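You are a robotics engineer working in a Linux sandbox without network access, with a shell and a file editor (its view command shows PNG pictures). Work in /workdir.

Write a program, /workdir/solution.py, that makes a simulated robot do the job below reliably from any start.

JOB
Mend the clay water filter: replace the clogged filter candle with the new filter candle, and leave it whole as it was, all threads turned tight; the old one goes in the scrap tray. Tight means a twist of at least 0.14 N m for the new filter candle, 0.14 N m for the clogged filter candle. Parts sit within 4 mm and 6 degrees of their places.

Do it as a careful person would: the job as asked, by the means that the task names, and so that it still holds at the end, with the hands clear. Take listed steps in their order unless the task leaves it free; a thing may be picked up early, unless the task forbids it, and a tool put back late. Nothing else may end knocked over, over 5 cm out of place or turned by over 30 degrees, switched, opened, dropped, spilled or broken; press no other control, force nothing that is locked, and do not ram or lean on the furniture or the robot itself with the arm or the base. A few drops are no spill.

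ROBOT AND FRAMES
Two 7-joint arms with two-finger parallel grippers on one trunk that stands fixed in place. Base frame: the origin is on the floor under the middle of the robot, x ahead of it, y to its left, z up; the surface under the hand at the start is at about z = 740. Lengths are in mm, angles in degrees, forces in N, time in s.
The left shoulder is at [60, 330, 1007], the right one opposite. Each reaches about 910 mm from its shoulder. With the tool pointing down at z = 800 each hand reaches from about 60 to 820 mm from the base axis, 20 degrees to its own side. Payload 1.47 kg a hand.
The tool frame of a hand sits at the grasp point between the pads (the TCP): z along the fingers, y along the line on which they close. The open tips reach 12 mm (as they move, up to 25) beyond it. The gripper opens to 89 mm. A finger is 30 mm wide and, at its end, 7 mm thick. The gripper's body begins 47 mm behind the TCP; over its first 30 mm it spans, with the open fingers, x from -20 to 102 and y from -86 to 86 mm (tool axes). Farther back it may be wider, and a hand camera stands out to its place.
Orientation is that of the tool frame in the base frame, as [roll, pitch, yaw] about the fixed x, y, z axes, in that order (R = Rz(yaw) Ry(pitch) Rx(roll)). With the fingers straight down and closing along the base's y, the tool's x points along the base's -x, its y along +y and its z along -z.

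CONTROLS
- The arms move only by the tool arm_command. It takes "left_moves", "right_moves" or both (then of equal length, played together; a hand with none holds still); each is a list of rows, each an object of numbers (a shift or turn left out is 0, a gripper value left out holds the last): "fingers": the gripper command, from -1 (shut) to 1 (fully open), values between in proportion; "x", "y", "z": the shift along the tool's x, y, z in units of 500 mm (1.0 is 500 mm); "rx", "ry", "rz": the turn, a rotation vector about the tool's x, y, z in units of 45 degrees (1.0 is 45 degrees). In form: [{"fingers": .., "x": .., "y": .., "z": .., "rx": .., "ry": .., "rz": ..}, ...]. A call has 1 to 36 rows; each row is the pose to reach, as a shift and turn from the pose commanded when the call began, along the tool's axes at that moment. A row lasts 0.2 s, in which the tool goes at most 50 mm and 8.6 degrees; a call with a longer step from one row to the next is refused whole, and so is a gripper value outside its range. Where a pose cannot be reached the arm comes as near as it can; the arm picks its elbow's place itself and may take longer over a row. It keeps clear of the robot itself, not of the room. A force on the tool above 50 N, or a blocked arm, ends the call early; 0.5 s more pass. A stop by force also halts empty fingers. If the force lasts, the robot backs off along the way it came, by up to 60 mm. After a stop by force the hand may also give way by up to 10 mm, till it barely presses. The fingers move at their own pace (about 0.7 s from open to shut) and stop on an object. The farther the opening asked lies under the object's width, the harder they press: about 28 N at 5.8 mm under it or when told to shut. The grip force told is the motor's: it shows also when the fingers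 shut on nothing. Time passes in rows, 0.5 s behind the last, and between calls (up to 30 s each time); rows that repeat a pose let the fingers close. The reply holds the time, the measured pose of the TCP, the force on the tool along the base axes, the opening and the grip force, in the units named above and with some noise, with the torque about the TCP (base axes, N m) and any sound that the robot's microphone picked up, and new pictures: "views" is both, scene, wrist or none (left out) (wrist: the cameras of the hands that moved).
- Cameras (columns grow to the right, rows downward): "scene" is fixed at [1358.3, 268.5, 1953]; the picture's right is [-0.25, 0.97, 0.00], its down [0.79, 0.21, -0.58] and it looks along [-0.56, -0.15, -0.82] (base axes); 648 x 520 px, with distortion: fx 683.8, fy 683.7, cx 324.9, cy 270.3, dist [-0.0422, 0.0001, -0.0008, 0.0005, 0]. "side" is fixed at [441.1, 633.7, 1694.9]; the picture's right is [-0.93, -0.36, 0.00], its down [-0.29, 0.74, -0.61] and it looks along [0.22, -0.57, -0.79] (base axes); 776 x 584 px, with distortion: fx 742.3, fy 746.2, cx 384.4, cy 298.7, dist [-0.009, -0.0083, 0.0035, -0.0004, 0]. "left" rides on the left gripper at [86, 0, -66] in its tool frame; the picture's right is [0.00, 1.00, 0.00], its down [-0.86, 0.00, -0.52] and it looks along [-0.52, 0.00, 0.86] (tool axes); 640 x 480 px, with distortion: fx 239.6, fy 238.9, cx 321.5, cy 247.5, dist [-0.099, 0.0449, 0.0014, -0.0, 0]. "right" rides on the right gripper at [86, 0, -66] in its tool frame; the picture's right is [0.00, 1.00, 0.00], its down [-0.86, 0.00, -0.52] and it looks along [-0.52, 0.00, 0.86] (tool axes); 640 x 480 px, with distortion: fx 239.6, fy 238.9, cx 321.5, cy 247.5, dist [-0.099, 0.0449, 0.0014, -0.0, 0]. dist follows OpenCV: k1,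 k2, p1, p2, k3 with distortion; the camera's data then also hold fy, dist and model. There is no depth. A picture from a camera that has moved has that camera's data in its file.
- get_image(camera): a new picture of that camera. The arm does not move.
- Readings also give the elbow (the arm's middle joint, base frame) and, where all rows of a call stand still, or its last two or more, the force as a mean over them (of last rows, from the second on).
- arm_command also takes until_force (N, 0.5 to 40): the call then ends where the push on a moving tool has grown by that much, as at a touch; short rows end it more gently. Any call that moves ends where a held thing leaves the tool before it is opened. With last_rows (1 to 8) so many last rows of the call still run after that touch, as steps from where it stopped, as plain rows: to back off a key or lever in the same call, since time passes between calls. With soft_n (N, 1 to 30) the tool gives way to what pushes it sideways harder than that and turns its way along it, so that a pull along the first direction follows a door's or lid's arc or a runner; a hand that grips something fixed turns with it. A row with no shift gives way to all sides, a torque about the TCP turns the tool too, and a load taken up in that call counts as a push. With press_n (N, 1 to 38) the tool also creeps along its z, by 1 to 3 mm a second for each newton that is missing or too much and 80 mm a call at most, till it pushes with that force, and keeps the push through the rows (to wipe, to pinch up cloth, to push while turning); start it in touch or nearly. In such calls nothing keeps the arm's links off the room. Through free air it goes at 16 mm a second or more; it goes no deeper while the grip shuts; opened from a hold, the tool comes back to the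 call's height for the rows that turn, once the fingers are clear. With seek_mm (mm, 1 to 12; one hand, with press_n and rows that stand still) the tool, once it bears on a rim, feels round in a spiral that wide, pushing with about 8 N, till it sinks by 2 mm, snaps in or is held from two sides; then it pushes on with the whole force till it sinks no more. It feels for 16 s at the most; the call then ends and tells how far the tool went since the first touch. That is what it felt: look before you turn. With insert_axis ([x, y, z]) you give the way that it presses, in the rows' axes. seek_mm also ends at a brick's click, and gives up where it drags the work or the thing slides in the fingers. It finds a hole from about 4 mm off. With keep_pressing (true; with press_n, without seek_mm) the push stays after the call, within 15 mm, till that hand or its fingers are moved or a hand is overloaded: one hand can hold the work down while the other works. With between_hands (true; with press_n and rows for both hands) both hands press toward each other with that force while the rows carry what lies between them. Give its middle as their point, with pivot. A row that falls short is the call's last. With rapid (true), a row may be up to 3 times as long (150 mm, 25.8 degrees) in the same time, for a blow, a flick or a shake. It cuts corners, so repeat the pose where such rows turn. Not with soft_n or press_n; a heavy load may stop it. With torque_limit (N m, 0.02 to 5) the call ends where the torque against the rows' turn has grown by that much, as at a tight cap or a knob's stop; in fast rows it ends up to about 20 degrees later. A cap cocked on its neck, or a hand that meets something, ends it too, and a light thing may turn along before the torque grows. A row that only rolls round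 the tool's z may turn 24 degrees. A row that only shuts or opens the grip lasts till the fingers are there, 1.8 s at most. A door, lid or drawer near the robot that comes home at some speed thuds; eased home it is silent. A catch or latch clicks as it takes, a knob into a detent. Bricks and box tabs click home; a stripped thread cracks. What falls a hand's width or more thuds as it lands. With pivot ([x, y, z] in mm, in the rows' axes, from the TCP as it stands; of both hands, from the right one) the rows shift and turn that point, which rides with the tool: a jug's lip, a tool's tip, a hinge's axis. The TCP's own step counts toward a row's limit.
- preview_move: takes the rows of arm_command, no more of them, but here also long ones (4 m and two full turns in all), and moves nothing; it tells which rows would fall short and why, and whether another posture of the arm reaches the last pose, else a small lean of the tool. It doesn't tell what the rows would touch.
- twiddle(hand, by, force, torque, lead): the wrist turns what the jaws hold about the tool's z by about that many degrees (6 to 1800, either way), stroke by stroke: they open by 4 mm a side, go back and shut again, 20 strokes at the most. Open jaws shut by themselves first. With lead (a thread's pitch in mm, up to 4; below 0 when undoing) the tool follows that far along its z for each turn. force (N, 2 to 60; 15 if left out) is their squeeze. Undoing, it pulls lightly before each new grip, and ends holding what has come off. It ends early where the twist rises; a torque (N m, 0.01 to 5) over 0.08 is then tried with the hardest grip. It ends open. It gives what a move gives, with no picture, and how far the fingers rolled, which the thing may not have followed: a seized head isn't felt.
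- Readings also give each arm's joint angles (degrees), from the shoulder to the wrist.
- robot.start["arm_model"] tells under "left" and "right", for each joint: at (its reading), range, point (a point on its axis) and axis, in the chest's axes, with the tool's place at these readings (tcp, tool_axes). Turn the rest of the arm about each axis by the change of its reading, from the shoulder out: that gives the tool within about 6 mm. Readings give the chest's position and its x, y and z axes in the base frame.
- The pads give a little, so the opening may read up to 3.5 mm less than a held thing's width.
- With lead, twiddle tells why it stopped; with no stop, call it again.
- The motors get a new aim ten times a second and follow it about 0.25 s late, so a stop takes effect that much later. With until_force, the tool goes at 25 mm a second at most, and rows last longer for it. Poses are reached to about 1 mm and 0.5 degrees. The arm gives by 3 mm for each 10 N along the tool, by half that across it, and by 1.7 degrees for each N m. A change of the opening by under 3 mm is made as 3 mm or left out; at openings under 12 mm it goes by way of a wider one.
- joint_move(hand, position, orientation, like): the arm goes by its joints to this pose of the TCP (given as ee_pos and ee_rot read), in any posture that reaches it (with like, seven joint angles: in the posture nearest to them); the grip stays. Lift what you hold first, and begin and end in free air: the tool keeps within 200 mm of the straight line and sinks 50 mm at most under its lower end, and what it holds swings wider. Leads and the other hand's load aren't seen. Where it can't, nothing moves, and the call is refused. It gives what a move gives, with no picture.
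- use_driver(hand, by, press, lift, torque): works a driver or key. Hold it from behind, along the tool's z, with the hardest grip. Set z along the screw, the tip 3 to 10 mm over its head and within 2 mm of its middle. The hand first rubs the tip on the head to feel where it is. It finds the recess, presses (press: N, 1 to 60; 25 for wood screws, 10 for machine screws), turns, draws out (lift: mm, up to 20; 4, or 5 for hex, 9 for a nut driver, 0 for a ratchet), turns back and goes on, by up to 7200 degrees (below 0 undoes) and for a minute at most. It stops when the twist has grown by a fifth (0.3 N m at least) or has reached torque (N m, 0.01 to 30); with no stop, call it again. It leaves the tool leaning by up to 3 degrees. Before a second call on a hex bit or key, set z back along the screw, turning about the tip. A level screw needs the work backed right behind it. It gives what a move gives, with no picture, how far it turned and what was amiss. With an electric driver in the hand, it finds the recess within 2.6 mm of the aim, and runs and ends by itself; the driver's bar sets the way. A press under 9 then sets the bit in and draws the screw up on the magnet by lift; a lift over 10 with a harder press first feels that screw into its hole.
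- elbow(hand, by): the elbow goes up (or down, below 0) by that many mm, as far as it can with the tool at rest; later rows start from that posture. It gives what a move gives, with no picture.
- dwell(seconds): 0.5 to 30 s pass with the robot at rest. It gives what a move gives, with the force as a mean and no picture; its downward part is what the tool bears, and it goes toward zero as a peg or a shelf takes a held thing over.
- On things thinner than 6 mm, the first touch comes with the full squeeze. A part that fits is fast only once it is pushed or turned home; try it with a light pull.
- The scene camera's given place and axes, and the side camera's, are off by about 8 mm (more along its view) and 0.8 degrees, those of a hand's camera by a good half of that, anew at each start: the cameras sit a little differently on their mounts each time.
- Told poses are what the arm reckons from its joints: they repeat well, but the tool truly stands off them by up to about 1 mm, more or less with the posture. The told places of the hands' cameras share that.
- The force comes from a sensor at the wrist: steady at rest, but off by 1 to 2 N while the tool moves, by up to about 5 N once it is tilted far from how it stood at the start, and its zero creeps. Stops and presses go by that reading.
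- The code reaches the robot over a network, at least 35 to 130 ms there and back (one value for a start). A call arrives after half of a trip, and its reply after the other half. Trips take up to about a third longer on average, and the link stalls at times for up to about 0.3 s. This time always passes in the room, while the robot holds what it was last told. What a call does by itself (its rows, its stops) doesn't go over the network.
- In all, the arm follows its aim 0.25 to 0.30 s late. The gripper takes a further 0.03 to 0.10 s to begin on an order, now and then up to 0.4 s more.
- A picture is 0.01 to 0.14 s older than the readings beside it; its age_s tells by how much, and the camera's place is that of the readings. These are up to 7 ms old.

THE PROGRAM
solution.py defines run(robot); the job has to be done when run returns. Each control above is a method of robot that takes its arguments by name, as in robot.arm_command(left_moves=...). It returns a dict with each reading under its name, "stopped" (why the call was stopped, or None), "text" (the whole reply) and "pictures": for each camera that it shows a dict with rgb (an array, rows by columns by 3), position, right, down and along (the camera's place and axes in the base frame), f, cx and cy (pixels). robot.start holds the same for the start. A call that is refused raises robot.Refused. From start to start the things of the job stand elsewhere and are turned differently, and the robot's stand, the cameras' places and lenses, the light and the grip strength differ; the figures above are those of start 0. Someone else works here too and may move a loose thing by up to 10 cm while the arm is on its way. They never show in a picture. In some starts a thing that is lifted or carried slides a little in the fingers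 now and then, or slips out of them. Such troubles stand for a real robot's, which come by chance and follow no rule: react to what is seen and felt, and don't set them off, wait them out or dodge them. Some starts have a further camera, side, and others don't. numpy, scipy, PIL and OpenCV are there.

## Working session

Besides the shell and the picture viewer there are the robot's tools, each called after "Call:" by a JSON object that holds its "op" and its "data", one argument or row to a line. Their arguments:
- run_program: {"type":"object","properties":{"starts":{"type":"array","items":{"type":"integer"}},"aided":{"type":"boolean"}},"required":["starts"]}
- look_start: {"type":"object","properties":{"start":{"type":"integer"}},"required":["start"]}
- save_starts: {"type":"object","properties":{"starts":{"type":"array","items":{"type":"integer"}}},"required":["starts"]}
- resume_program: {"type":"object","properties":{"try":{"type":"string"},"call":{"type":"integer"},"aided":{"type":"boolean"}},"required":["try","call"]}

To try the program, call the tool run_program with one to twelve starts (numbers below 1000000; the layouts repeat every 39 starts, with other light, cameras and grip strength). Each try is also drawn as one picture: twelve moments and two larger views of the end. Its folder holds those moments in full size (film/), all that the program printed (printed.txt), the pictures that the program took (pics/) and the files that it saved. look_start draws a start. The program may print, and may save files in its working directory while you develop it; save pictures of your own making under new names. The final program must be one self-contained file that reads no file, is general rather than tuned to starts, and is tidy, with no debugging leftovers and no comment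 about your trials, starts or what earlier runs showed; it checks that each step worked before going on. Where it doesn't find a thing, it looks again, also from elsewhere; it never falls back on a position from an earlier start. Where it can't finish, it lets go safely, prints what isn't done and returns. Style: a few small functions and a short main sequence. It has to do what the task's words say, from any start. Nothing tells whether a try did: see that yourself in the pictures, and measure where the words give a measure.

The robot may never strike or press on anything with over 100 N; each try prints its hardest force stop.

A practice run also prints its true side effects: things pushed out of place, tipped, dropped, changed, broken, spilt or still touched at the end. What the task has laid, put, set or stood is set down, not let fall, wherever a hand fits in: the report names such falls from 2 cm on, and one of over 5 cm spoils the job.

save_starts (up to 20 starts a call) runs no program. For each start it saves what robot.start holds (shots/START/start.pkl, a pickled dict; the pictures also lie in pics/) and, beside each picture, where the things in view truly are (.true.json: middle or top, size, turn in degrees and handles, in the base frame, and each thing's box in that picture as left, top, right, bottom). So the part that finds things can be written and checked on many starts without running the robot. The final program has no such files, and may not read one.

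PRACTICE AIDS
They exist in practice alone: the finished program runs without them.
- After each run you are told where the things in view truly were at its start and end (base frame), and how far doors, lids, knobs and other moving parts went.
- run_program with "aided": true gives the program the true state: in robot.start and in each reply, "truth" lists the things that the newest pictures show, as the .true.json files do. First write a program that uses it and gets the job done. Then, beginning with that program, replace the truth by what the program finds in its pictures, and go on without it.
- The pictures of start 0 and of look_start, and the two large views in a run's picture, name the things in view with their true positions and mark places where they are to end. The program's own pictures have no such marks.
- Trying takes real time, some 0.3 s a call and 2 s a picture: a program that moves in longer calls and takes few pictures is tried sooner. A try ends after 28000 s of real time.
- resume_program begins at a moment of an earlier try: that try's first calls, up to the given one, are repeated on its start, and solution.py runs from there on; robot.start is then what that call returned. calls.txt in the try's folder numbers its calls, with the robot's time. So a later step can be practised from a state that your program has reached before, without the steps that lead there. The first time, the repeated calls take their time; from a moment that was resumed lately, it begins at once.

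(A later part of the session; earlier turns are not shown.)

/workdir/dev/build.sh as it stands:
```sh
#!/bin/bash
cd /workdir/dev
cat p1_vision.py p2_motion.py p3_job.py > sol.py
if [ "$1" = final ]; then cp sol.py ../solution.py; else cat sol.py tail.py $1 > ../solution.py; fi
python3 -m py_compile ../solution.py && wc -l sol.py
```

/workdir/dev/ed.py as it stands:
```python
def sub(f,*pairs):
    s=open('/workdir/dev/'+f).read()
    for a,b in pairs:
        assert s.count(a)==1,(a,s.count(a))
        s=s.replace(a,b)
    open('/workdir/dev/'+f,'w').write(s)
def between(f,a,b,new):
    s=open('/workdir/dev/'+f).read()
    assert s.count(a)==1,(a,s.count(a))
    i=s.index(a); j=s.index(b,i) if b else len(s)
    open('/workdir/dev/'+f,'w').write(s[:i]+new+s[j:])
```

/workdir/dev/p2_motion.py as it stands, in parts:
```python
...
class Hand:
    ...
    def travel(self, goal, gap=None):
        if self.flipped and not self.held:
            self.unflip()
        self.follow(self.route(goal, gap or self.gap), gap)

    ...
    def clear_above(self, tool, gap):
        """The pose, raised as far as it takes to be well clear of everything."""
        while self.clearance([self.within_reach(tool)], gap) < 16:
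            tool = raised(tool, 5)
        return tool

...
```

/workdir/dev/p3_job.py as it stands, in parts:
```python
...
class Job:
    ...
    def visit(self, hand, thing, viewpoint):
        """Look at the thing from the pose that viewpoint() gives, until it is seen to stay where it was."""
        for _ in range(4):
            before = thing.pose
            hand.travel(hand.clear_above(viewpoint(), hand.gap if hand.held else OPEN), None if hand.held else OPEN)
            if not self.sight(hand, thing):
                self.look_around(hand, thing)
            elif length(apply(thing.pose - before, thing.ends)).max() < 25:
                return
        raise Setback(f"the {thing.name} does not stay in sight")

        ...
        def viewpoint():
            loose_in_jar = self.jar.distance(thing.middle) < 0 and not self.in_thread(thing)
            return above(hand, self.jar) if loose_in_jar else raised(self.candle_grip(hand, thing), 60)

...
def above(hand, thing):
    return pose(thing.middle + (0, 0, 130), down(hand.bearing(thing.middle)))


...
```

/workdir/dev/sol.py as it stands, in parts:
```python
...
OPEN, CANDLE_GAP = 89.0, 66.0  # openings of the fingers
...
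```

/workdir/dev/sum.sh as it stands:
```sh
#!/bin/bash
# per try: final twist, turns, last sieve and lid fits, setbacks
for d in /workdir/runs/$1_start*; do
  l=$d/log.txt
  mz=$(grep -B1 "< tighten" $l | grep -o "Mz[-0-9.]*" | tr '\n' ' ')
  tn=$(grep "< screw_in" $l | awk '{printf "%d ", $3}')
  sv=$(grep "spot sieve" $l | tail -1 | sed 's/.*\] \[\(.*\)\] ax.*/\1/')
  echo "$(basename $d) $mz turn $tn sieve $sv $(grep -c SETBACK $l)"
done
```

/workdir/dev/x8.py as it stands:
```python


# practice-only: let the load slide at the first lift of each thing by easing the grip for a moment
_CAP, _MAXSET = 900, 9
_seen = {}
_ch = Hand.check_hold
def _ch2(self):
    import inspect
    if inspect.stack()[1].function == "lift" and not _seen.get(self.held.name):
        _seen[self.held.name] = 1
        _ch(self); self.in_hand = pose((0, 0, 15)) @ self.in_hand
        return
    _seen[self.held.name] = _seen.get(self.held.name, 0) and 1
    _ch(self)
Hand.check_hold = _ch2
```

```bash
cd /workdir/dev; python3 - <<'EOF'
from ed import *
sub("p3_job.py", ('''        """Look at the thing from the pose that viewpoint() gives, until it is seen to stay where it was."""
        for _ in range(4):
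            before = thing.pose
            hand.travel(hand.clear_above(viewpoint(), hand.gap if hand.held else OPEN), None if hand.held else OPEN)
''', '''        """Look at the thing from the pose that viewpoint() gives, or else from above, until it stays where it was."""
        for _ in range(4):
            before, view = thing.pose, above(hand, thing)
            with suppress(Setback):
                view = viewpoint()
            hand.travel(hand.clear_above(view, hand.gap if hand.held else OPEN), None if hand.held else OPEN)
'''))
EOF
./build.sh x8.py
```

```text
1129 sol.py
```

Call:
{"op": "run_program", "data": {
  "starts": [96,3,35],
  "aided": true
}}

```text
start 96: the program ran to its end; ended at 487 s after 285 calls; force stops 0; side effects: none; picture: runs/032_start96/film.png
truly, at the start (base frame, mm): clay lid middle [580.0, -100.0, 903.0], turned -90.0 degrees; new filter candle middle [587.0, -319.0, 766.0], turned 91.0 degrees; scrap top [465.0, 120.0, 744.0], turned -90.0 degrees; scrap tray middle [465.0, 120.0, 754.0], turned -90.0 degrees; candle block middle [470.0, -290.0, 749.0], turned -90.0 degrees; upper filter jar middle [580.0, -100.0, 808.0], turned -90.0 degrees
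truly, at the end (base frame, mm): clay lid middle [582.0, -100.0, 903.0], turned -87.0 degrees; new filter candle middle [580.0, -100.0, 809.0], turned -55.0 degrees; clogged filter candle middle [463.0, 117.0, 770.0], turned 147.0 degrees; scrap top [465.0, 120.0, 744.0], turned -90.0 degrees; candle block middle [470.0, -290.0, 749.0], turned -90.0 degrees; scrap tray middle [465.0, 120.0, 754.0], turned -90.0 degrees; upper filter jar middle [580.0, -100.0, 808.0], turned -90.0 degrees
Setback: the lid did not come up with the hand.
Setback: the lid slipped out of the fingers.
Setback: the sieve did not come up with the hand.
Setback: the clogged candle did not come up with the hand.
Setback: the new candle did not come up with the hand.
Setback: the sieve did not come up with the hand.
The filter is mended.

start 3: the program ran to its end; ended at 509 s after 288 calls; force stops 0; side effects: none; picture: runs/032_start3/film.png
truly, at the start (base frame, mm): clay lid middle [630.0, -50.0, 903.0], turned -90.0 degrees; new filter candle middle [447.0, -116.0, 766.0], turned 40.0 degrees; scrap top [515.0, 170.0, 744.0], turned -90.0 degrees; scrap tray middle [515.0, 170.0, 754.0], turned -90.0 degrees; candle block middle [520.0, -240.0, 749.0], turned -90.0 degrees; upper filter jar middle [630.0, -50.0, 808.0], turned -90.0 degrees
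truly, at the end (base frame, mm): clay lid middle [631.0, -50.0, 903.0], turned -91.0 degrees; new filter candle middle [630.0, -49.0, 809.0], turned 98.0 degrees; clogged filter candle middle [520.0, 176.0, 770.0], turned 132.0 degrees; scrap top [515.0, 170.0, 744.0], turned -90.0 degrees; candle block middle [520.0, -240.0, 749.0], turned -90.0 degrees; scrap tray middle [515.0, 170.0, 754.0], turned -90.0 degrees
Setback: the lid did not come up with the hand.
Setback: the sieve did not come up with the hand.
Setback: the clogged candle did not come up with the hand.
Setback: the new candle did not come up with the hand.
The filter is mended.

start 35: the program ran to its end; ended at 507 s after 277 calls; force stops 0; side effects: none; picture: runs/032_start35/film.png
truly, at the start (base frame, mm): clay lid middle [680.0, -100.0, 903.0], turned -90.0 degrees; new filter candle middle [729.0, -347.0, 766.0], turned 50.0 degrees; scrap top [565.0, 120.0, 744.0], turned -90.0 degrees; scrap tray middle [565.0, 120.0, 754.0], turned -90.0 degrees
truly, at the end (base frame, mm): clay lid middle [681.0, -100.0, 903.0], turned -90.0 degrees; new filter candle middle [680.0, -100.0, 809.0], turned 83.0 degrees; clogged filter candle middle [577.0, 123.0, 770.0], turned 146.0 degrees; scrap top [565.0, 120.0, 744.0], turned -90.0 degrees; candle block middle [570.0, -291.0, 749.0], turned -90.0 degrees; scrap tray middle [565.0, 120.0, 754.0], turned -90.0 degrees
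Setback: the lid did not come up with the hand.
Setback: the sieve did not come up with the hand.
Setback: the clogged candle did not come up with the hand.
Setback: the new candle did not come up with the hand.
The filter is mended.
```

```bash
cd /workdir; dev/sum.sh 032; grep -v -E "image|^#" runs/032_start3/log.txt | sed -n '/scrap_old/,/stand_in_block/p' | cut -c1-200 | head -50; grep -B4 "SETBACK put_back the sieve did" runs/032_start96/log.txt | cut -c1-220
```

```text
032_start3 Mz0.2  turn 1068  sieve 630.4 -49.0 878.1 4
032_start35 Mz0.22  turn 1072  sieve 682.1 -98.5 878.2 4
032_start96 Mz0.22  turn 1068  sieve 580.4 -98.8 878.3 6
> scrap_old
> pick_candle clogged candle
   spot clogged candle True [0.92] [630.3 -49.3 809.0] ax[-0.001, 0.001, 1.0] yaw 0.0 T[630.0, -50.0, 809.0] y-90.0 t0
> take clogged candle
> unscrew
> thread_holds
< thread_holds True
> thread_holds
< thread_holds True
> thread_holds
< thread_holds True
> thread_holds
< thread_holds True
> thread_holds
< thread_holds False
   hold clogged candle [0.9] change [0.2 -0.7 -0.8 0.1 0.1 0.0] [630.0 -49.7 848.4] tilt 0.2 T[630.0, -49.0, 848.0] y30.0 t0
! SETBACK pick_candle the clogged candle did not come up with the hand
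> let_go
> scrap_old
> pick_candle clogged candle
   spot clogged candle True [0.61, 0.6, 0.18, 0.29, 0.32, 0.94, 0.94, 0.34, 0.29, 0.27, 0.04, 0.23, 0.33, 0.17, 0.24] [630.2 -49.6 818.3] ax[-0.011, -0.006, 1.0] yaw 120.1 T[630.0, -50.0, 818.0] y29.0
> take clogged candle
> unscrew
> thread_holds
< thread_holds False
   hold clogged candle [0.96] change [-0.0 0.0 -0.4 -0.0 1.1 0.0] [630.4 -50.0 847.2] tilt 0.5 T[630.0, -50.0, 847.0] y29.0 t0
   spot tray True [0.77] [515.0 170.7 753.9] ax[0.001, -0.001, 1.0] yaw 89.7 T[515.0, 170.0, 754.0] y-90.0 t0
> lay_candle
   hold clogged candle [0.98] change [0.7 0.2 -0.1 -0.0 -0.2 0.0] [514.9 170.4 837.5] tilt 69.7 T[516.0, 171.0, 837.0] y169.0 t70
> touch_down
< touch_down -0.039085984735834245
   spot clogged candle True [0.55, 0.55, 0.56, 0.47, 0.18, 0.23, 0.55, 0.93, 0.93, 0.5, 0.49, 0.19, 0.69, 0.21, 0.33, 0.27] [519.7 176.7 773.5] ax[-0.72, -0.694, -0.013] yaw 43.8 T[520.0, 176.0, 770.0
   spot clogged candle True [0.51, 0.9] [519.9 176.8 773.6] ax[-0.72, -0.694, -0.013] yaw 42.6 T[520.0, 176.0, 770.0] y132.0 t91
   spot tray True [1.0] [514.6 170.7 753.9] ax[0.001, -0.001, 1.0] yaw 89.6 T[515.0, 170.0, 754.0] y-90.0 t0
> fit_new
   spot block True [1.0] [520.6 -239.8 749.5] ax[0.001, 0.001, 1.0] yaw -0.2 T[520.0, -240.0, 749.0] y-90.0 t0
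   spot new candle True [0.82, 0.83] [446.3 -116.5 766.3] ax[0.774, 0.632, -0.024] yaw -140.8 T[447.0, -116.0, 766.0] y40.0 t91
> pick_candle new candle
   spot new candle True [0.96, 0.96] [445.9 -117.0 766.6] ax[0.776, 0.631, -0.02] yaw -140.9 T[447.0, -116.0, 766.0] y40.0 t91
> take new candle
   hold new candle [0.89] change [-0.5 0.1 -0.1 -0.0 -0.7 -0.1] [446.5 -116.6 791.8] tilt 90.4 T[447.0, -116.0, 791.0] y26.0 t91
! SETBACK pick_candle the new candle did not come up with the hand
> let_go
> fit_new
   spot block True [1.0] [520.5 -239.4 749.8] ax[0.002, 0.001, 1.0] yaw -0.4 T[520.0, -240.0, 749.0] y-90.0 t0
   spot new candle True [0.83, 0.92] [446.8 -115.9 766.3] ax[0.774, 0.633, -0.024] yaw -140.7 T[447.0, -116.0, 766.0] y25.0 t91
> pick_candle new candle
   spot new candle True [0.96, 0.96] [446.2 -116.9 766.5] ax[0.776, 0.63, -0.021] yaw -140.9 T[447.0, -116.0, 766.0] y25.0 t91
> take new candle
   hold new candle [0.84] change [-0.5 0.2 0.2 -0.0 -0.7 0.1] [446.9 -117.2 791.7] tilt 90.3 T[447.0, -117.0, 791.0] y56.0 t91
   hold sieve [0.2, 0.88, 0.9, 0.74, 0.69, 0.56, 0.55, 0.37, 0.23] change [-1.3 -0.2 23.0 1.1 0.9 0.0] [651.2 120.7 759.3] tilt 1.6 T[651.0, 121.0, 758.0] y-84.0 t1
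#242 [415] l n12 {'until_force': 3.5} p[651.3 120.6 796.2] r[-180.0 -2.3 -39.7] F[0.3 -0.4 0.1] Mz0.04 g22.6 q7 -13 q[7, 41, 15, 89, -12, 49] stopped in row 3 (left hand): the force on the tool changed by as much as was 
#243 [416] l n1  p[650.2 120.9 796.0] r[-180.0 -2.3 -39.7] F[-0.2 -0.3 -0.1] Mz0.01 g41.0 q7 -13 q[7, 41, 15, 90, -12, 49]  
#244 [418] l n3  p[648.8 122.2 850.9] r[-180.0 -2.3 -39.7] F[0.1 -0.1 0.1] Mz0.02 g41.0 q7 -14 q[7, 36, 16, 88, -10, 55]  
! SETBACK put_back the sieve did not come up with the hand
```

```bash
cd /workdir/dev; ./build.sh
```

```text
1129 sol.py
```

Call:
{"op": "run_program", "data": {
  "starts": [97,98,99,100,101,102,103,104,105,106,107,108]
}}

```text
start 97: the program ran to its end; ended at 388 s after 203 calls; force stops 0; side effects: none; picture: runs/033_start97/film.png
truly, at the start (base frame, mm): clay lid middle [580.0, 50.0, 903.0], turned -90.0 degrees; new filter candle middle [460.0, -232.0, 766.0], turned -3.0 degrees; scrap top [465.0, 270.0, 744.0], turned -90.0 degrees; candle block middle [470.0, -139.0, 749.0], turned -91.0 degrees; upper filter jar middle [580.0, 50.0, 808.0], turned -90.0 degrees; scrap tray middle [465.0, 270.0, 754.0], turned -90.0 degrees
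truly, at the end (base frame, mm): clay lid middle [581.0, 50.0, 903.0], turned -90.0 degrees; new filter candle middle [580.0, 50.0, 809.0], turned 131.0 degrees; clogged filter candle middle [454.0, 266.0, 770.0], turned 179.0 degrees; scrap top [465.0, 270.0, 744.0], turned -90.0 degrees; scrap tray middle [465.0, 270.0, 754.0], turned -90.0 degrees; candle block middle [471.0, -138.0, 749.0], turned -91.0 degrees; upper filter jar middle [580.0, 50.0, 808.0], turned -90.0 degrees
The filter is mended.

start 98: the program ran to its end; ended at 446 s after 227 calls; force stops 0; side effects: none; picture: runs/033_start98/film.png
truly, at the start (base frame, mm): clay lid middle [680.0, -50.0, 903.0], turned -90.0 degrees; new filter candle middle [678.0, -228.0, 766.0], turned 172.0 degrees; scrap top [565.0, 170.0, 744.0], turned -90.0 degrees; scrap tray middle [565.0, 170.0, 754.0], turned -90.0 degrees; candle block middle [570.0, -240.0, 749.0], turned -90.0 degrees
truly, at the end (base frame, mm): clay lid middle [680.0, -50.0, 903.0], turned -90.0 degrees; new filter candle middle [680.0, -50.0, 809.0], turned 43.0 degrees; clogged filter candle middle [575.0, 177.0, 770.0], turned -28.0 degrees; scrap top [565.0, 170.0, 744.0], turned -90.0 degrees; candle block middle [570.0, -240.0, 749.0], turned -90.0 degrees; scrap tray middle [565.0, 170.0, 754.0], turned -90.0 degrees
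The filter is mended.

start 99: the program ran to its end; ended at 438 s after 243 calls; force stops 0; side effects: none; picture: runs/033_start99/film.png
truly, at the start (base frame, mm): clay lid middle [630.0, -100.0, 903.0], turned -90.0 degrees; new filter candle middle [633.0, -269.0, 766.0], turned 172.0 degrees; scrap top [515.0, 120.0, 744.0], turned -90.0 degrees; candle block middle [520.0, -290.0, 749.0], turned -90.0 degrees; upper filter jar middle [630.0, -100.0, 808.0], turned -90.0 degrees; scrap tray middle [515.0, 120.0, 754.0], turned -90.0 degrees
truly, at the end (base frame, mm): clay lid middle [631.0, -100.0, 903.0], turned -88.0 degrees; new filter candle middle [630.0, -100.0, 809.0], turned 62.0 degrees; clogged filter candle middle [509.0, 132.0, 770.0], turned -28.0 degrees; scrap top [515.0, 120.0, 744.0], turned -90.0 degrees; candle block middle [520.0, -290.0, 749.0], turned -90.0 degrees; scrap tray middle [515.0, 120.0, 754.0], turned -90.0 degrees; upper filter jar middle [630.0, -100.0, 808.0], turned -90.0 degrees
Setback: the lid slipped out of the fingers.
The filter is mended.

start 100: the program ran to its end; ended at 414 s after 211 calls; force stops 0; side effects: none; picture: runs/033_start100/film.png
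truly, at the start (base frame, mm): clay lid middle [680.0, -50.0, 903.0], turned -90.0 degrees; new filter candle middle [719.0, -279.0, 766.0], turned -79.0 degrees; scrap top [565.0, 170.0, 744.0], turned -90.0 degrees; scrap tray middle [565.0, 170.0, 754.0], turned -90.0 degrees; candle block middle [602.0, -216.0, 749.0], turned -80.0 degrees; upper filter jar middle [680.0, -50.0, 808.0], turned -90.0 degrees
truly, at the end (base frame, mm): clay lid middle [681.0, -50.0, 903.0], turned -90.0 degrees; new filter candle middle [680.0, -50.0, 809.0], turned 125.0 degrees; clogged filter candle middle [578.0, 173.0, 770.0], turned -23.0 degrees; scrap top [565.0, 170.0, 744.0], turned -90.0 degrees; scrap tray middle [565.0, 170.0, 754.0], turned -90.0 degrees; candle block middle [602.0, -215.0, 749.0], turned -80.0 degrees
The filter is mended.

start 101: the program ran to its end; ended at 415 s after 220 calls; force stops 0; side effects: none; picture: runs/033_start101/film.png
truly, at the start (base frame, mm): clay lid middle [580.0, 0.0, 903.0], turned -90.0 degrees; new filter candle middle [597.0, -214.0, 766.0], turned 164.0 degrees; scrap top [465.0, 220.0, 744.0], turned -90.0 degrees; scrap tray middle [465.0, 220.0, 754.0], turned -90.0 degrees; upper filter jar middle [580.0, 0.0, 808.0], turned -90.0 degrees; candle block middle [470.0, -190.0, 749.0], turned -90.0 degrees
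truly, at the end (base frame, mm): clay lid middle [581.0, -1.0, 903.0], turned -94.0 degrees; new filter candle middle [580.0, 0.0, 809.0], turned 108.0 degrees; clogged filter candle middle [469.0, 224.0, 770.0], turned -27.0 degrees; scrap top [465.0, 220.0, 744.0], turned -90.0 degrees; scrap tray middle [465.0, 220.0, 754.0], turned -90.0 degrees; candle block middle [470.0, -191.0, 749.0], turned -90.0 degrees
Setback: the new candle did not come up with the hand.
The filter is mended.

start 102: the program ran to its end; ended at 395 s after 207 calls; force stops 0; side effects: none; picture: runs/033_start102/film.png
truly, at the start (base frame, mm): clay lid middle [580.0, 0.0, 903.0], turned -90.0 degrees; new filter candle middle [569.0, -164.0, 766.0], turned -177.0 degrees; scrap top [465.0, 220.0, 744.0], turned -90.0 degrees; candle block middle [470.0, -190.0, 749.0], turned -90.0 degrees; scrap tray middle [465.0, 220.0, 754.0], turned -90.0 degrees; upper filter jar middle [580.0, 0.0, 808.0], turned -90.0 degrees
truly, at the end (base frame, mm): clay lid middle [582.0, -1.0, 903.0], turned -91.0 degrees; new filter candle middle [580.0, 0.0, 809.0], turned 113.0 degrees; clogged filter candle middle [462.0, 218.0, 770.0], turned -29.0 degrees; scrap top [465.0, 220.0, 744.0], turned -90.0 degrees; scrap tray middle [465.0, 220.0, 754.0], turned -90.0 degrees; candle block middle [470.0, -190.0, 749.0], turned -90.0 degrees
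The filter is mended.

start 103: the program ran to its end; ended at 462 s after 260 calls; force stops 0; side effects: none; picture: runs/033_start103/film.png
truly, at the start (base frame, mm): clay lid middle [630.0, -50.0, 903.0], turned -90.0 degrees; new filter candle middle [633.0, -239.0, 766.0], turned 67.0 degrees; scrap top [515.0, 170.0, 744.0], turned -90.0 degrees; scrap tray middle [515.0, 170.0, 754.0], turned -90.0 degrees; candle block middle [520.0, -240.0, 749.0], turned -90.0 degrees; upper filter jar middle [630.0, -50.0, 808.0], turned -90.0 degrees
truly, at the end (base frame, mm): clay lid middle [630.0, -50.0, 903.0], turned -90.0 degrees; new filter candle middle [631.0, -50.0, 809.0], turned 174.0 degrees; clogged filter candle middle [525.0, 168.0, 770.0], turned -24.0 degrees; scrap top [515.0, 170.0, 744.0], turned -90.0 degrees; candle block middle [520.0, -241.0, 749.0], turned -90.0 degrees; scrap tray middle [515.0, 170.0, 754.0], turned -90.0 degrees
Setback: the new candle slipped out of the fingers.
The filter is mended.

start 104: the program ran to its end; ended at 427 s after 223 calls; force stops 0; side effects: none; picture: runs/033_start104/film.png
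truly, at the start (base frame, mm): clay lid middle [580.0, 0.0, 903.0], turned -90.0 degrees; new filter candle middle [463.0, -264.0, 766.0], turned -82.0 degrees; scrap top [465.0, 220.0, 744.0], turned -90.0 degrees; candle block middle [567.0, -196.0, 749.0], turned -81.0 degrees; upper filter jar middle [580.0, 0.0, 808.0], turned -90.0 degrees; scrap tray middle [465.0, 220.0, 754.0], turned -90.0 degrees
truly, at the end (base frame, mm): clay lid middle [581.0, -1.0, 903.0], turned -91.0 degrees; new filter candle middle [580.0, 0.0, 809.0], turned -62.0 degrees; clogged filter candle middle [458.0, 231.0, 770.0], turned -29.0 degrees; scrap top [465.0, 220.0, 744.0], turned -90.0 degrees; scrap tray middle [465.0, 220.0, 754.0], turned -90.0 degrees; candle block middle [567.0, -196.0, 749.0], turned -82.0 degrees
Setback: the lid did not come up with the hand.
The filter is mended.

start 105: the program ran to its end; ended at 388 s after 200 calls; force stops 0; side effects: none; picture: runs/033_start105/film.png
truly, at the start (base frame, mm): clay lid middle [630.0, -50.0, 903.0], turned -90.0 degrees; new filter candle middle [667.0, -247.0, 766.0], turned -10.0 degrees; scrap top [515.0, 170.0, 744.0], turned -90.0 degrees; candle block middle [520.0, -240.0, 749.0], turned -90.0 degrees; scrap tray middle [515.0, 170.0, 754.0], turned -90.0 degrees; upper filter jar middle [630.0, -50.0, 808.0], turned -90.0 degrees
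truly, at the end (base frame, mm): clay lid middle [631.0, -50.0, 903.0], turned -90.0 degrees; new filter candle middle [630.0, -50.0, 809.0], turned 93.0 degrees; clogged filter candle middle [529.0, 175.0, 770.0], turned -23.0 degrees; scrap top [515.0, 170.0, 744.0], turned -90.0 degrees; candle block middle [520.0, -240.0, 749.0], turned -90.0 degrees; scrap tray middle [515.0, 170.0, 754.0], turned -90.0 degrees
The filter is mended.

start 106: the program ran to its end; ended at 376 s after 203 calls; force stops 0; side effects: none; picture: runs/033_start106/film.png
truly, at the start (base frame, mm): clay lid middle [630.0, 100.0, 903.0], turned -90.0 degrees; new filter candle middle [548.0, -155.0, 766.0], turned 4.0 degrees; scrap top [515.0, 320.0, 744.0], turned -90.0 degrees; scrap tray middle [515.0, 320.0, 754.0], turned -90.0 degrees; upper filter jar middle [630.0, 100.0, 808.0], turned -90.0 degrees; candle block middle [520.0, -90.0, 749.0], turned -90.0 degrees
truly, at the end (base frame, mm): clay lid middle [631.0, 100.0, 903.0], turned -89.0 degrees; new filter candle middle [630.0, 100.0, 809.0], turned 107.0 degrees; clogged filter candle middle [513.0, 326.0, 770.0], turned -165.0 degrees; scrap top [515.0, 320.0, 744.0], turned -90.0 degrees; scrap tray middle [515.0, 320.0, 754.0], turned -90.0 degrees; candle block middle [520.0, -90.0, 749.0], turned -90.0 degrees; upper filter jar middle [630.0, 100.0, 808.0], turned -90.0 degrees
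The filter is mended.

start 107: the program ran to its end; ended at 390 s after 207 calls; force stops 0; side effects: none; picture: runs/033_start107/film.png
truly, at the start (base frame, mm): clay lid middle [580.0, 50.0, 903.0], turned -90.0 degrees; new filter candle middle [423.0, -32.0, 766.0], turned -117.0 degrees; scrap top [465.0, 270.0, 744.0], turned -90.0 degrees; scrap tray middle [465.0, 270.0, 754.0], turned -90.0 degrees; upper filter jar middle [580.0, 50.0, 808.0], turned -90.0 degrees; candle block middle [470.0, -140.0, 749.0], turned -90.0 degrees
truly, at the end (base frame, mm): clay lid middle [580.0, 50.0, 903.0], turned -90.0 degrees; new filter candle middle [580.0, 50.0, 809.0], turned 121.0 degrees; clogged filter candle middle [475.0, 270.0, 770.0], turned -32.0 degrees; scrap top [465.0, 270.0, 744.0], turned -90.0 degrees; scrap tray middle [465.0, 270.0, 754.0], turned -90.0 degrees; candle block middle [470.0, -140.0, 749.0], turned -90.0 degrees; upper filter jar middle [580.0, 50.0, 808.0], turned -90.0 degrees
The filter is mended.

start 108: the program ran to its end; ended at 398 s after 204 calls; force stops 0; side effects: none; picture: runs/033_start108/film.png
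truly, at the start (base frame, mm): clay lid middle [580.0, 0.0, 903.0], turned -90.0 degrees; new filter candle middle [404.0, -243.0, 766.0], turned -33.0 degrees; scrap top [465.0, 220.0, 744.0], turned -90.0 degrees; candle block middle [470.0, -190.0, 749.0], turned -90.0 degrees; scrap tray middle [465.0, 220.0, 754.0], turned -90.0 degrees; upper filter jar middle [580.0, 0.0, 808.0], turned -90.0 degrees
truly, at the end (base frame, mm): clay lid middle [581.0, 0.0, 903.0], turned -90.0 degrees; new filter candle middle [580.0, 0.0, 809.0], turned 114.0 degrees; clogged filter candle middle [468.0, 224.0, 770.0], turned -27.0 degrees; scrap top [465.0, 220.0, 744.0], turned -90.0 degrees; scrap tray middle [465.0, 220.0, 754.0], turned -90.0 degrees; candle block middle [470.0, -189.0, 749.0], turned -90.0 degrees
The filter is mended.
```

```bash
cd /workdir; dev/sum.sh 033; for s in 98 99 101 103 104; do echo "== $s"; grep -E "^> (take_off|put_back|scrap|fit_new|stand|lay|put_aside|look_ar|screw_in)|SETBACK" runs/033_start$s/log.txt | cut -c1-70 | tr '\n' ';'; echo; done; grep -B6 SETBACK runs/033_start10[134]/log.txt | grep -E "hold|SETBACK" | cut -c1-200
```

```text
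033_start100 Mz0.25  turn 1073  sieve 681.6 -49.8 877.8 0
033_start101 Mz0.22  turn 1071  sieve 581.1 0.6 878.5 1
033_start102 Mz0.2  turn 1070  sieve 581.4 2.0 877.9 0
033_start103 Mz0.21  turn 1070  sieve 630.4 -50.8 878.8 1
033_start104 Mz0.2  turn 1067  sieve 580.1 0.5 878.0 1
033_start105 Mz0.23  turn 1073  sieve 630.8 -49.4 877.7 0
033_start106 Mz0.23  turn 1073  sieve 630.4 100.8 877.5 0
033_start107 Mz0.21  turn 1070  sieve 581.3 51.2 878.0 0
033_start108 Mz0.21  turn 1069  sieve 579.6 0.1 877.9 0
033_start97 Mz0.2  turn 1067  sieve 580.0 50.6 878.0 0
033_start98 Mz0.2  turn 1067  sieve 680.8 -49.7 878.1 0
033_start99 Mz0.2  turn 1071  sieve 631.6 -99.9 878.2 1
== 98
> take_off lid;> put_aside;> take_off sieve;> put_aside;> scrap_old;> lay_candle;> fit_new;> put_aside;> lay_candle;> stand_in_block;> screw_in;> put_back sieve;> put_back lid;
== 99
> take_off lid;> put_aside;> take_off sieve;> put_aside;> scrap_old;> lay_candle;> fit_new;> put_aside;> lay_candle;> stand_in_block;> screw_in;> put_back sieve;> put_back lid;! SETBACK put_back the lid slipped out of the fingers;> put_back lid;
== 101
> take_off lid;> put_aside;> take_off sieve;> put_aside;> scrap_old;> lay_candle;> fit_new;! SETBACK pick_candle the new candle did not come up with the hand;> fit_new;> stand_in_block;> screw_in;> put_back sieve;> put_back lid;
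== 103
> take_off lid;> put_aside;> take_off sieve;> put_aside;> scrap_old;> lay_candle;> fit_new;> put_aside;> lay_candle;> stand_in_block;! SETBACK fit_new the new candle slipped out of the fingers;> fit_new;> stand_in_block;> screw_in;> put_back sieve;> put_back lid;
== 104
> take_off lid;> put_aside;> take_off sieve;> put_aside;> scrap_old;> lay_candle;> fit_new;> stand_in_block;> screw_in;> put_back sieve;> put_back lid;! SETBACK put_back the lid did not come up with the hand;> put_back lid;
runs/033_start101/log.txt-   hold new candle [0.01, 0.62, 0.46, 0.55, 0.2, 0.2, 0.49, 0.37, 0.22] change [10.8 -0.1 16.5 -0.0 5.5 -0.0] [592.2 -213.5 770.2] tilt 85.6 
runs/033_start101/log.txt:! SETBACK pick_candle the new candle did not come up with the hand
runs/033_start103/log.txt-   hold new candle [0.74, 0.59, 0.61, 0.74, 0.65, 0.5, 0.62, 0.4, 0.32] change [0.8 -0.1 -1.2 -0.0 0.1 0.0] [520.7 -238.6 821.2] tilt 0.3 
runs/033_start103/log.txt:! SETBACK fit_new the new candle slipped out of the fingers
runs/033_start104/log.txt-   hold lid [0.17, 1.0, 1.0, 1.0, 0.27, 0.2, 0.59, 0.54, 0.63] change [-1.9 0.1 17.9 -0.1 0.3 -0.0] [489.8 441.4 781.5] tilt 0.5 
runs/033_start104/log.txt:! SETBACK put_back the lid did not come up with the hand
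```

Call:
{"op": "run_program", "data": {
  "starts": [109,110,111,112,113,114,115,116,117,118,119,120]
}}

```text
start 109: the program ran to its end; ended at 388 s after 198 calls; force stops 0; side effects: none; picture: runs/034_start109/film.png
truly, at the start (base frame, mm): clay lid middle [580.0, 0.0, 903.0], turned -90.0 degrees; new filter candle middle [587.0, -220.0, 766.0], turned -128.0 degrees; scrap top [465.0, 220.0, 744.0], turned -90.0 degrees; candle block middle [470.0, -190.0, 749.0], turned -90.0 degrees; scrap tray middle [465.0, 220.0, 754.0], turned -90.0 degrees; upper filter jar middle [580.0, 0.0, 808.0], turned -90.0 degrees
truly, at the end (base frame, mm): clay lid middle [580.0, 0.0, 903.0], turned -91.0 degrees; new filter candle middle [580.0, 0.0, 809.0], turned 114.0 degrees; clogged filter candle middle [459.0, 233.0, 770.0], turned -29.0 degrees; scrap top [465.0, 220.0, 744.0], turned -90.0 degrees; scrap tray middle [465.0, 220.0, 754.0], turned -90.0 degrees; candle block middle [470.0, -190.0, 749.0], turned -90.0 degrees
The filter is mended.

start 110: the program ran to its end; ended at 381 s after 201 calls; force stops 0; side effects: none; picture: runs/034_start110/film.png
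truly, at the start (base frame, mm): clay lid middle [630.0, 50.0, 903.0], turned -90.0 degrees; new filter candle middle [670.0, -139.0, 766.0], turned 43.0 degrees; scrap top [515.0, 270.0, 744.0], turned -90.0 degrees; candle block middle [520.0, -140.0, 749.0], turned -90.0 degrees; scrap tray middle [515.0, 270.0, 754.0], turned -90.0 degrees; upper filter jar middle [630.0, 50.0, 808.0], turned -90.0 degrees
truly, at the end (base frame, mm): clay lid middle [631.0, 50.0, 903.0], turned -90.0 degrees; new filter candle middle [630.0, 50.0, 809.0], turned 101.0 degrees; clogged filter candle middle [514.0, 273.0, 770.0], turned -166.0 degrees; scrap top [515.0, 270.0, 744.0], turned -90.0 degrees; scrap tray middle [515.0, 270.0, 754.0], turned -90.0 degrees; candle block middle [520.0, -140.0, 749.0], turned -90.0 degrees
The filter is mended.

start 111: the program ran to its end; ended at 413 s after 211 calls; force stops 0; side effects: none; picture: runs/034_start111/film.png
truly, at the start (base frame, mm): clay lid middle [680.0, -50.0, 903.0], turned -90.0 degrees; new filter candle middle [712.0, -253.0, 766.0], turned -155.0 degrees; scrap top [565.0, 170.0, 744.0], turned -90.0 degrees; scrap tray middle [565.0, 170.0, 754.0], turned -90.0 degrees
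truly, at the end (base frame, mm): clay lid middle [681.0, -51.0, 903.0], turned -91.0 degrees; new filter candle middle [680.0, -50.0, 809.0], turned 86.0 degrees; clogged filter candle middle [577.0, 169.0, 770.0], turned -23.0 degrees; scrap top [565.0, 170.0, 744.0], turned -90.0 degrees; candle block middle [570.0, -240.0, 749.0], turned -90.0 degrees; scrap tray middle [565.0, 170.0, 754.0], turned -90.0 degrees
The filter is mended.

start 112: the program ran to its end; ended at 399 s after 207 calls; force stops 0; side effects: none; picture: runs/034_start112/film.png
truly, at the start (base frame, mm): clay lid middle [630.0, -50.0, 903.0], turned -90.0 degrees; new filter candle middle [458.0, -249.0, 766.0], turned -92.0 degrees; scrap top [515.0, 170.0, 744.0], turned -90.0 degrees; scrap tray middle [515.0, 170.0, 754.0], turned -90.0 degrees
truly, at the end (base frame, mm): clay lid middle [632.0, -51.0, 903.0], turned -90.0 degrees; new filter candle middle [631.0, -50.0, 809.0], turned -82.0 degrees; clogged filter candle middle [526.0, 171.0, 770.0], turned -23.0 degrees; scrap top [515.0, 170.0, 744.0], turned -90.0 degrees; candle block middle [563.0, -276.0, 749.0], turned -99.0 degrees; scrap tray middle [515.0, 170.0, 754.0], turned -90.0 degrees
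The filter is mended.

start 113: the program ran to its end; ended at 414 s after 222 calls; force stops 0; side effects: none; picture: runs/034_start113/film.png
truly, at the start (base frame, mm): clay lid middle [680.0, -100.0, 903.0], turned -90.0 degrees; new filter candle middle [729.0, -346.0, 766.0], turned 50.0 degrees; scrap top [565.0, 120.0, 744.0], turned -90.0 degrees; candle block middle [570.0, -290.0, 749.0], turned -90.0 degrees; scrap tray middle [565.0, 120.0, 754.0], turned -90.0 degrees
truly, at the end (base frame, mm): clay lid middle [682.0, -101.0, 903.0], turned -94.0 degrees; new filter candle middle [681.0, -100.0, 809.0], turned 84.0 degrees; clogged filter candle middle [573.0, 124.0, 770.0], turned -28.0 degrees; scrap top [565.0, 120.0, 744.0], turned -90.0 degrees; candle block middle [570.0, -290.0, 749.0], turned -90.0 degrees; scrap tray middle [565.0, 120.0, 754.0], turned -90.0 degrees
Setback: the sieve slipped out of the fingers.
The filter is mended.

start 114: the program ran to its end; ended at 404 s after 212 calls; force stops 0; side effects: none; picture: runs/034_start114/film.png
truly, at the start (base frame, mm): clay lid middle [680.0, -100.0, 903.0], turned -90.0 degrees; new filter candle middle [513.0, -154.0, 766.0], turned 176.0 degrees; scrap top [565.0, 120.0, 744.0], turned -90.0 degrees; scrap tray middle [565.0, 120.0, 754.0], turned -90.0 degrees; candle block middle [570.0, -290.0, 749.0], turned -90.0 degrees
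truly, at the end (base frame, mm): clay lid middle [680.0, -100.0, 903.0], turned -90.0 degrees; new filter candle middle [680.0, -100.0, 809.0], turned 69.0 degrees; clogged filter candle middle [573.0, 127.0, 770.0], turned -42.0 degrees; scrap top [565.0, 120.0, 744.0], turned -90.0 degrees; candle block middle [570.0, -290.0, 749.0], turned -90.0 degrees; scrap tray middle [565.0, 120.0, 754.0], turned -90.0 degrees
The filter is mended.

start 115: the program ran to its end; ended at 342 s after 188 calls; force stops 0; side effects: none; picture: runs/034_start115/film.png
truly, at the start (base frame, mm): clay lid middle [580.0, 50.0, 903.0], turned -90.0 degrees; new filter candle middle [503.0, -136.0, 795.0], turned 10.0 degrees; scrap top [465.0, 270.0, 744.0], turned -90.0 degrees; candle block middle [551.0, -138.0, 749.0], turned -108.0 degrees; scrap tray middle [465.0, 270.0, 754.0], turned -90.0 degrees; upper filter jar middle [580.0, 50.0, 808.0], turned -90.0 degrees
truly, at the end (base frame, mm): clay lid middle [581.0, 50.0, 903.0], turned -91.0 degrees; new filter candle middle [580.0, 50.0, 809.0], turned -167.0 degrees; clogged filter candle middle [469.0, 265.0, 770.0], turned -166.0 degrees; scrap top [465.0, 270.0, 744.0], turned -90.0 degrees; scrap tray middle [465.0, 270.0, 754.0], turned -90.0 degrees; candle block middle [551.0, -138.0, 749.0], turned -108.0 degrees; upper filter jar middle [580.0, 50.0, 808.0], turned -90.0 degrees
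Setback: the lid slipped out of the fingers.
The filter is mended.

start 116: the program ran to its end; ended at 473 s after 254 calls; force stops 0; side effects: none; picture: runs/034_start116/film.png
truly, at the start (base frame, mm): clay lid middle [630.0, 0.0, 903.0], turned -90.0 degrees; new filter candle middle [461.0, -117.0, 766.0], turned 4.0 degrees; scrap top [515.0, 220.0, 744.0], turned -90.0 degrees; candle block middle [520.0, -190.0, 749.0], turned -90.0 degrees; scrap tray middle [515.0, 220.0, 754.0], turned -90.0 degrees
truly, at the end (base frame, mm): clay lid middle [631.0, -1.0, 903.0], turned -90.0 degrees; new filter candle middle [631.0, 0.0, 809.0], turned 146.0 degrees; clogged filter candle middle [518.0, 223.0, 770.0], turned -30.0 degrees; scrap top [515.0, 220.0, 744.0], turned -90.0 degrees; scrap tray middle [515.0, 220.0, 754.0], turned -90.0 degrees; candle block middle [521.0, -190.0, 749.0], turned -90.0 degrees
Setback: the hand has no room to handle the new candle.
The filter is mended.

start 117: the program ran to its end; ended at 392 s after 204 calls; force stops 0; side effects: none; picture: runs/034_start117/film.png
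truly, at the start (base frame, mm): clay lid middle [630.0, -50.0, 903.0], turned -90.0 degrees; new filter candle middle [676.0, -210.0, 766.0], turned -133.0 degrees; scrap top [515.0, 170.0, 744.0], turned -90.0 degrees; candle block middle [520.0, -240.0, 749.0], turned -90.0 degrees; scrap tray middle [515.0, 170.0, 754.0], turned -90.0 degrees; upper filter jar middle [630.0, -50.0, 808.0], turned -90.0 degrees
truly, at the end (base frame, mm): clay lid middle [632.0, -50.0, 903.0], turned -91.0 degrees; new filter candle middle [630.0, -50.0, 809.0], turned 141.0 degrees; clogged filter candle middle [527.0, 170.0, 770.0], turned -23.0 degrees; scrap top [515.0, 170.0, 744.0], turned -90.0 degrees; candle block middle [520.0, -240.0, 749.0], turned -90.0 degrees; scrap tray middle [515.0, 170.0, 754.0], turned -90.0 degrees
The filter is mended.

start 118: the program ran to its end; ended at 373 s after 204 calls; force stops 0; side effects: none; picture: runs/034_start118/film.png
truly, at the start (base frame, mm): clay lid middle [580.0, 0.0, 903.0], turned -90.0 degrees; new filter candle middle [510.0, -263.0, 766.0], turned 27.0 degrees; scrap top [465.0, 220.0, 744.0], turned -90.0 degrees; candle block middle [470.0, -190.0, 749.0], turned -90.0 degrees; scrap tray middle [465.0, 220.0, 754.0], turned -90.0 degrees; upper filter jar middle [580.0, 0.0, 808.0], turned -90.0 degrees
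truly, at the end (base frame, mm): clay lid middle [581.0, 0.0, 903.0], turned -90.0 degrees; new filter candle middle [580.0, 0.0, 809.0], turned 91.0 degrees; clogged filter candle middle [468.0, 224.0, 770.0], turned -27.0 degrees; scrap top [465.0, 220.0, 744.0], turned -90.0 degrees; scrap tray middle [465.0, 220.0, 754.0], turned -90.0 degrees; candle block middle [470.0, -190.0, 749.0], turned -90.0 degrees
The filter is mended.

start 119: the program ran to its end; ended at 389 s after 203 calls; force stops 0; side effects: none; picture: runs/034_start119/film.png
truly, at the start (base frame, mm): clay lid middle [630.0, -50.0, 903.0], turned -90.0 degrees; new filter candle middle [571.0, -335.0, 766.0], turned 55.0 degrees; scrap top [515.0, 170.0, 744.0], turned -90.0 degrees; candle block middle [520.0, -240.0, 749.0], turned -90.0 degrees; upper filter jar middle [630.0, -50.0, 808.0], turned -90.0 degrees; scrap tray middle [515.0, 170.0, 754.0], turned -90.0 degrees
truly, at the end (base frame, mm): clay lid middle [632.0, -49.0, 903.0], turned -90.0 degrees; new filter candle middle [631.0, -49.0, 809.0], turned 106.0 degrees; clogged filter candle middle [528.0, 173.0, 770.0], turned -23.0 degrees; scrap top [515.0, 170.0, 744.0], turned -90.0 degrees; candle block middle [520.0, -239.0, 749.0], turned -90.0 degrees; scrap tray middle [515.0, 170.0, 754.0], turned -90.0 degrees
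The filter is mended.

start 120: the program ran to its end; ended at 446 s after 242 calls; force stops 0; side effects: none; picture: runs/034_start120/film.png
truly, at the start (base frame, mm): clay lid middle [630.0, -50.0, 903.0], turned -90.0 degrees; new filter candle middle [447.0, -116.0, 766.0], turned 40.0 degrees; scrap top [515.0, 170.0, 744.0], turned -90.0 degrees; scrap tray middle [515.0, 170.0, 754.0], turned -90.0 degrees; upper filter jar middle [630.0, -50.0, 808.0], turned -90.0 degrees; candle block middle [520.0, -240.0, 749.0], turned -90.0 degrees
truly, at the end (base frame, mm): clay lid middle [632.0, -50.0, 903.0], turned -90.0 degrees; new filter candle middle [630.0, -50.0, 809.0], turned 105.0 degrees; clogged filter candle middle [521.0, 175.0, 770.0], turned -43.0 degrees; scrap top [515.0, 170.0, 744.0], turned -90.0 degrees; candle block middle [520.0, -240.0, 749.0], turned -90.0 degrees; scrap tray middle [515.0, 170.0, 754.0], turned -90.0 degrees
Setback: the lid slipped out of the fingers.
The filter is mended.
```

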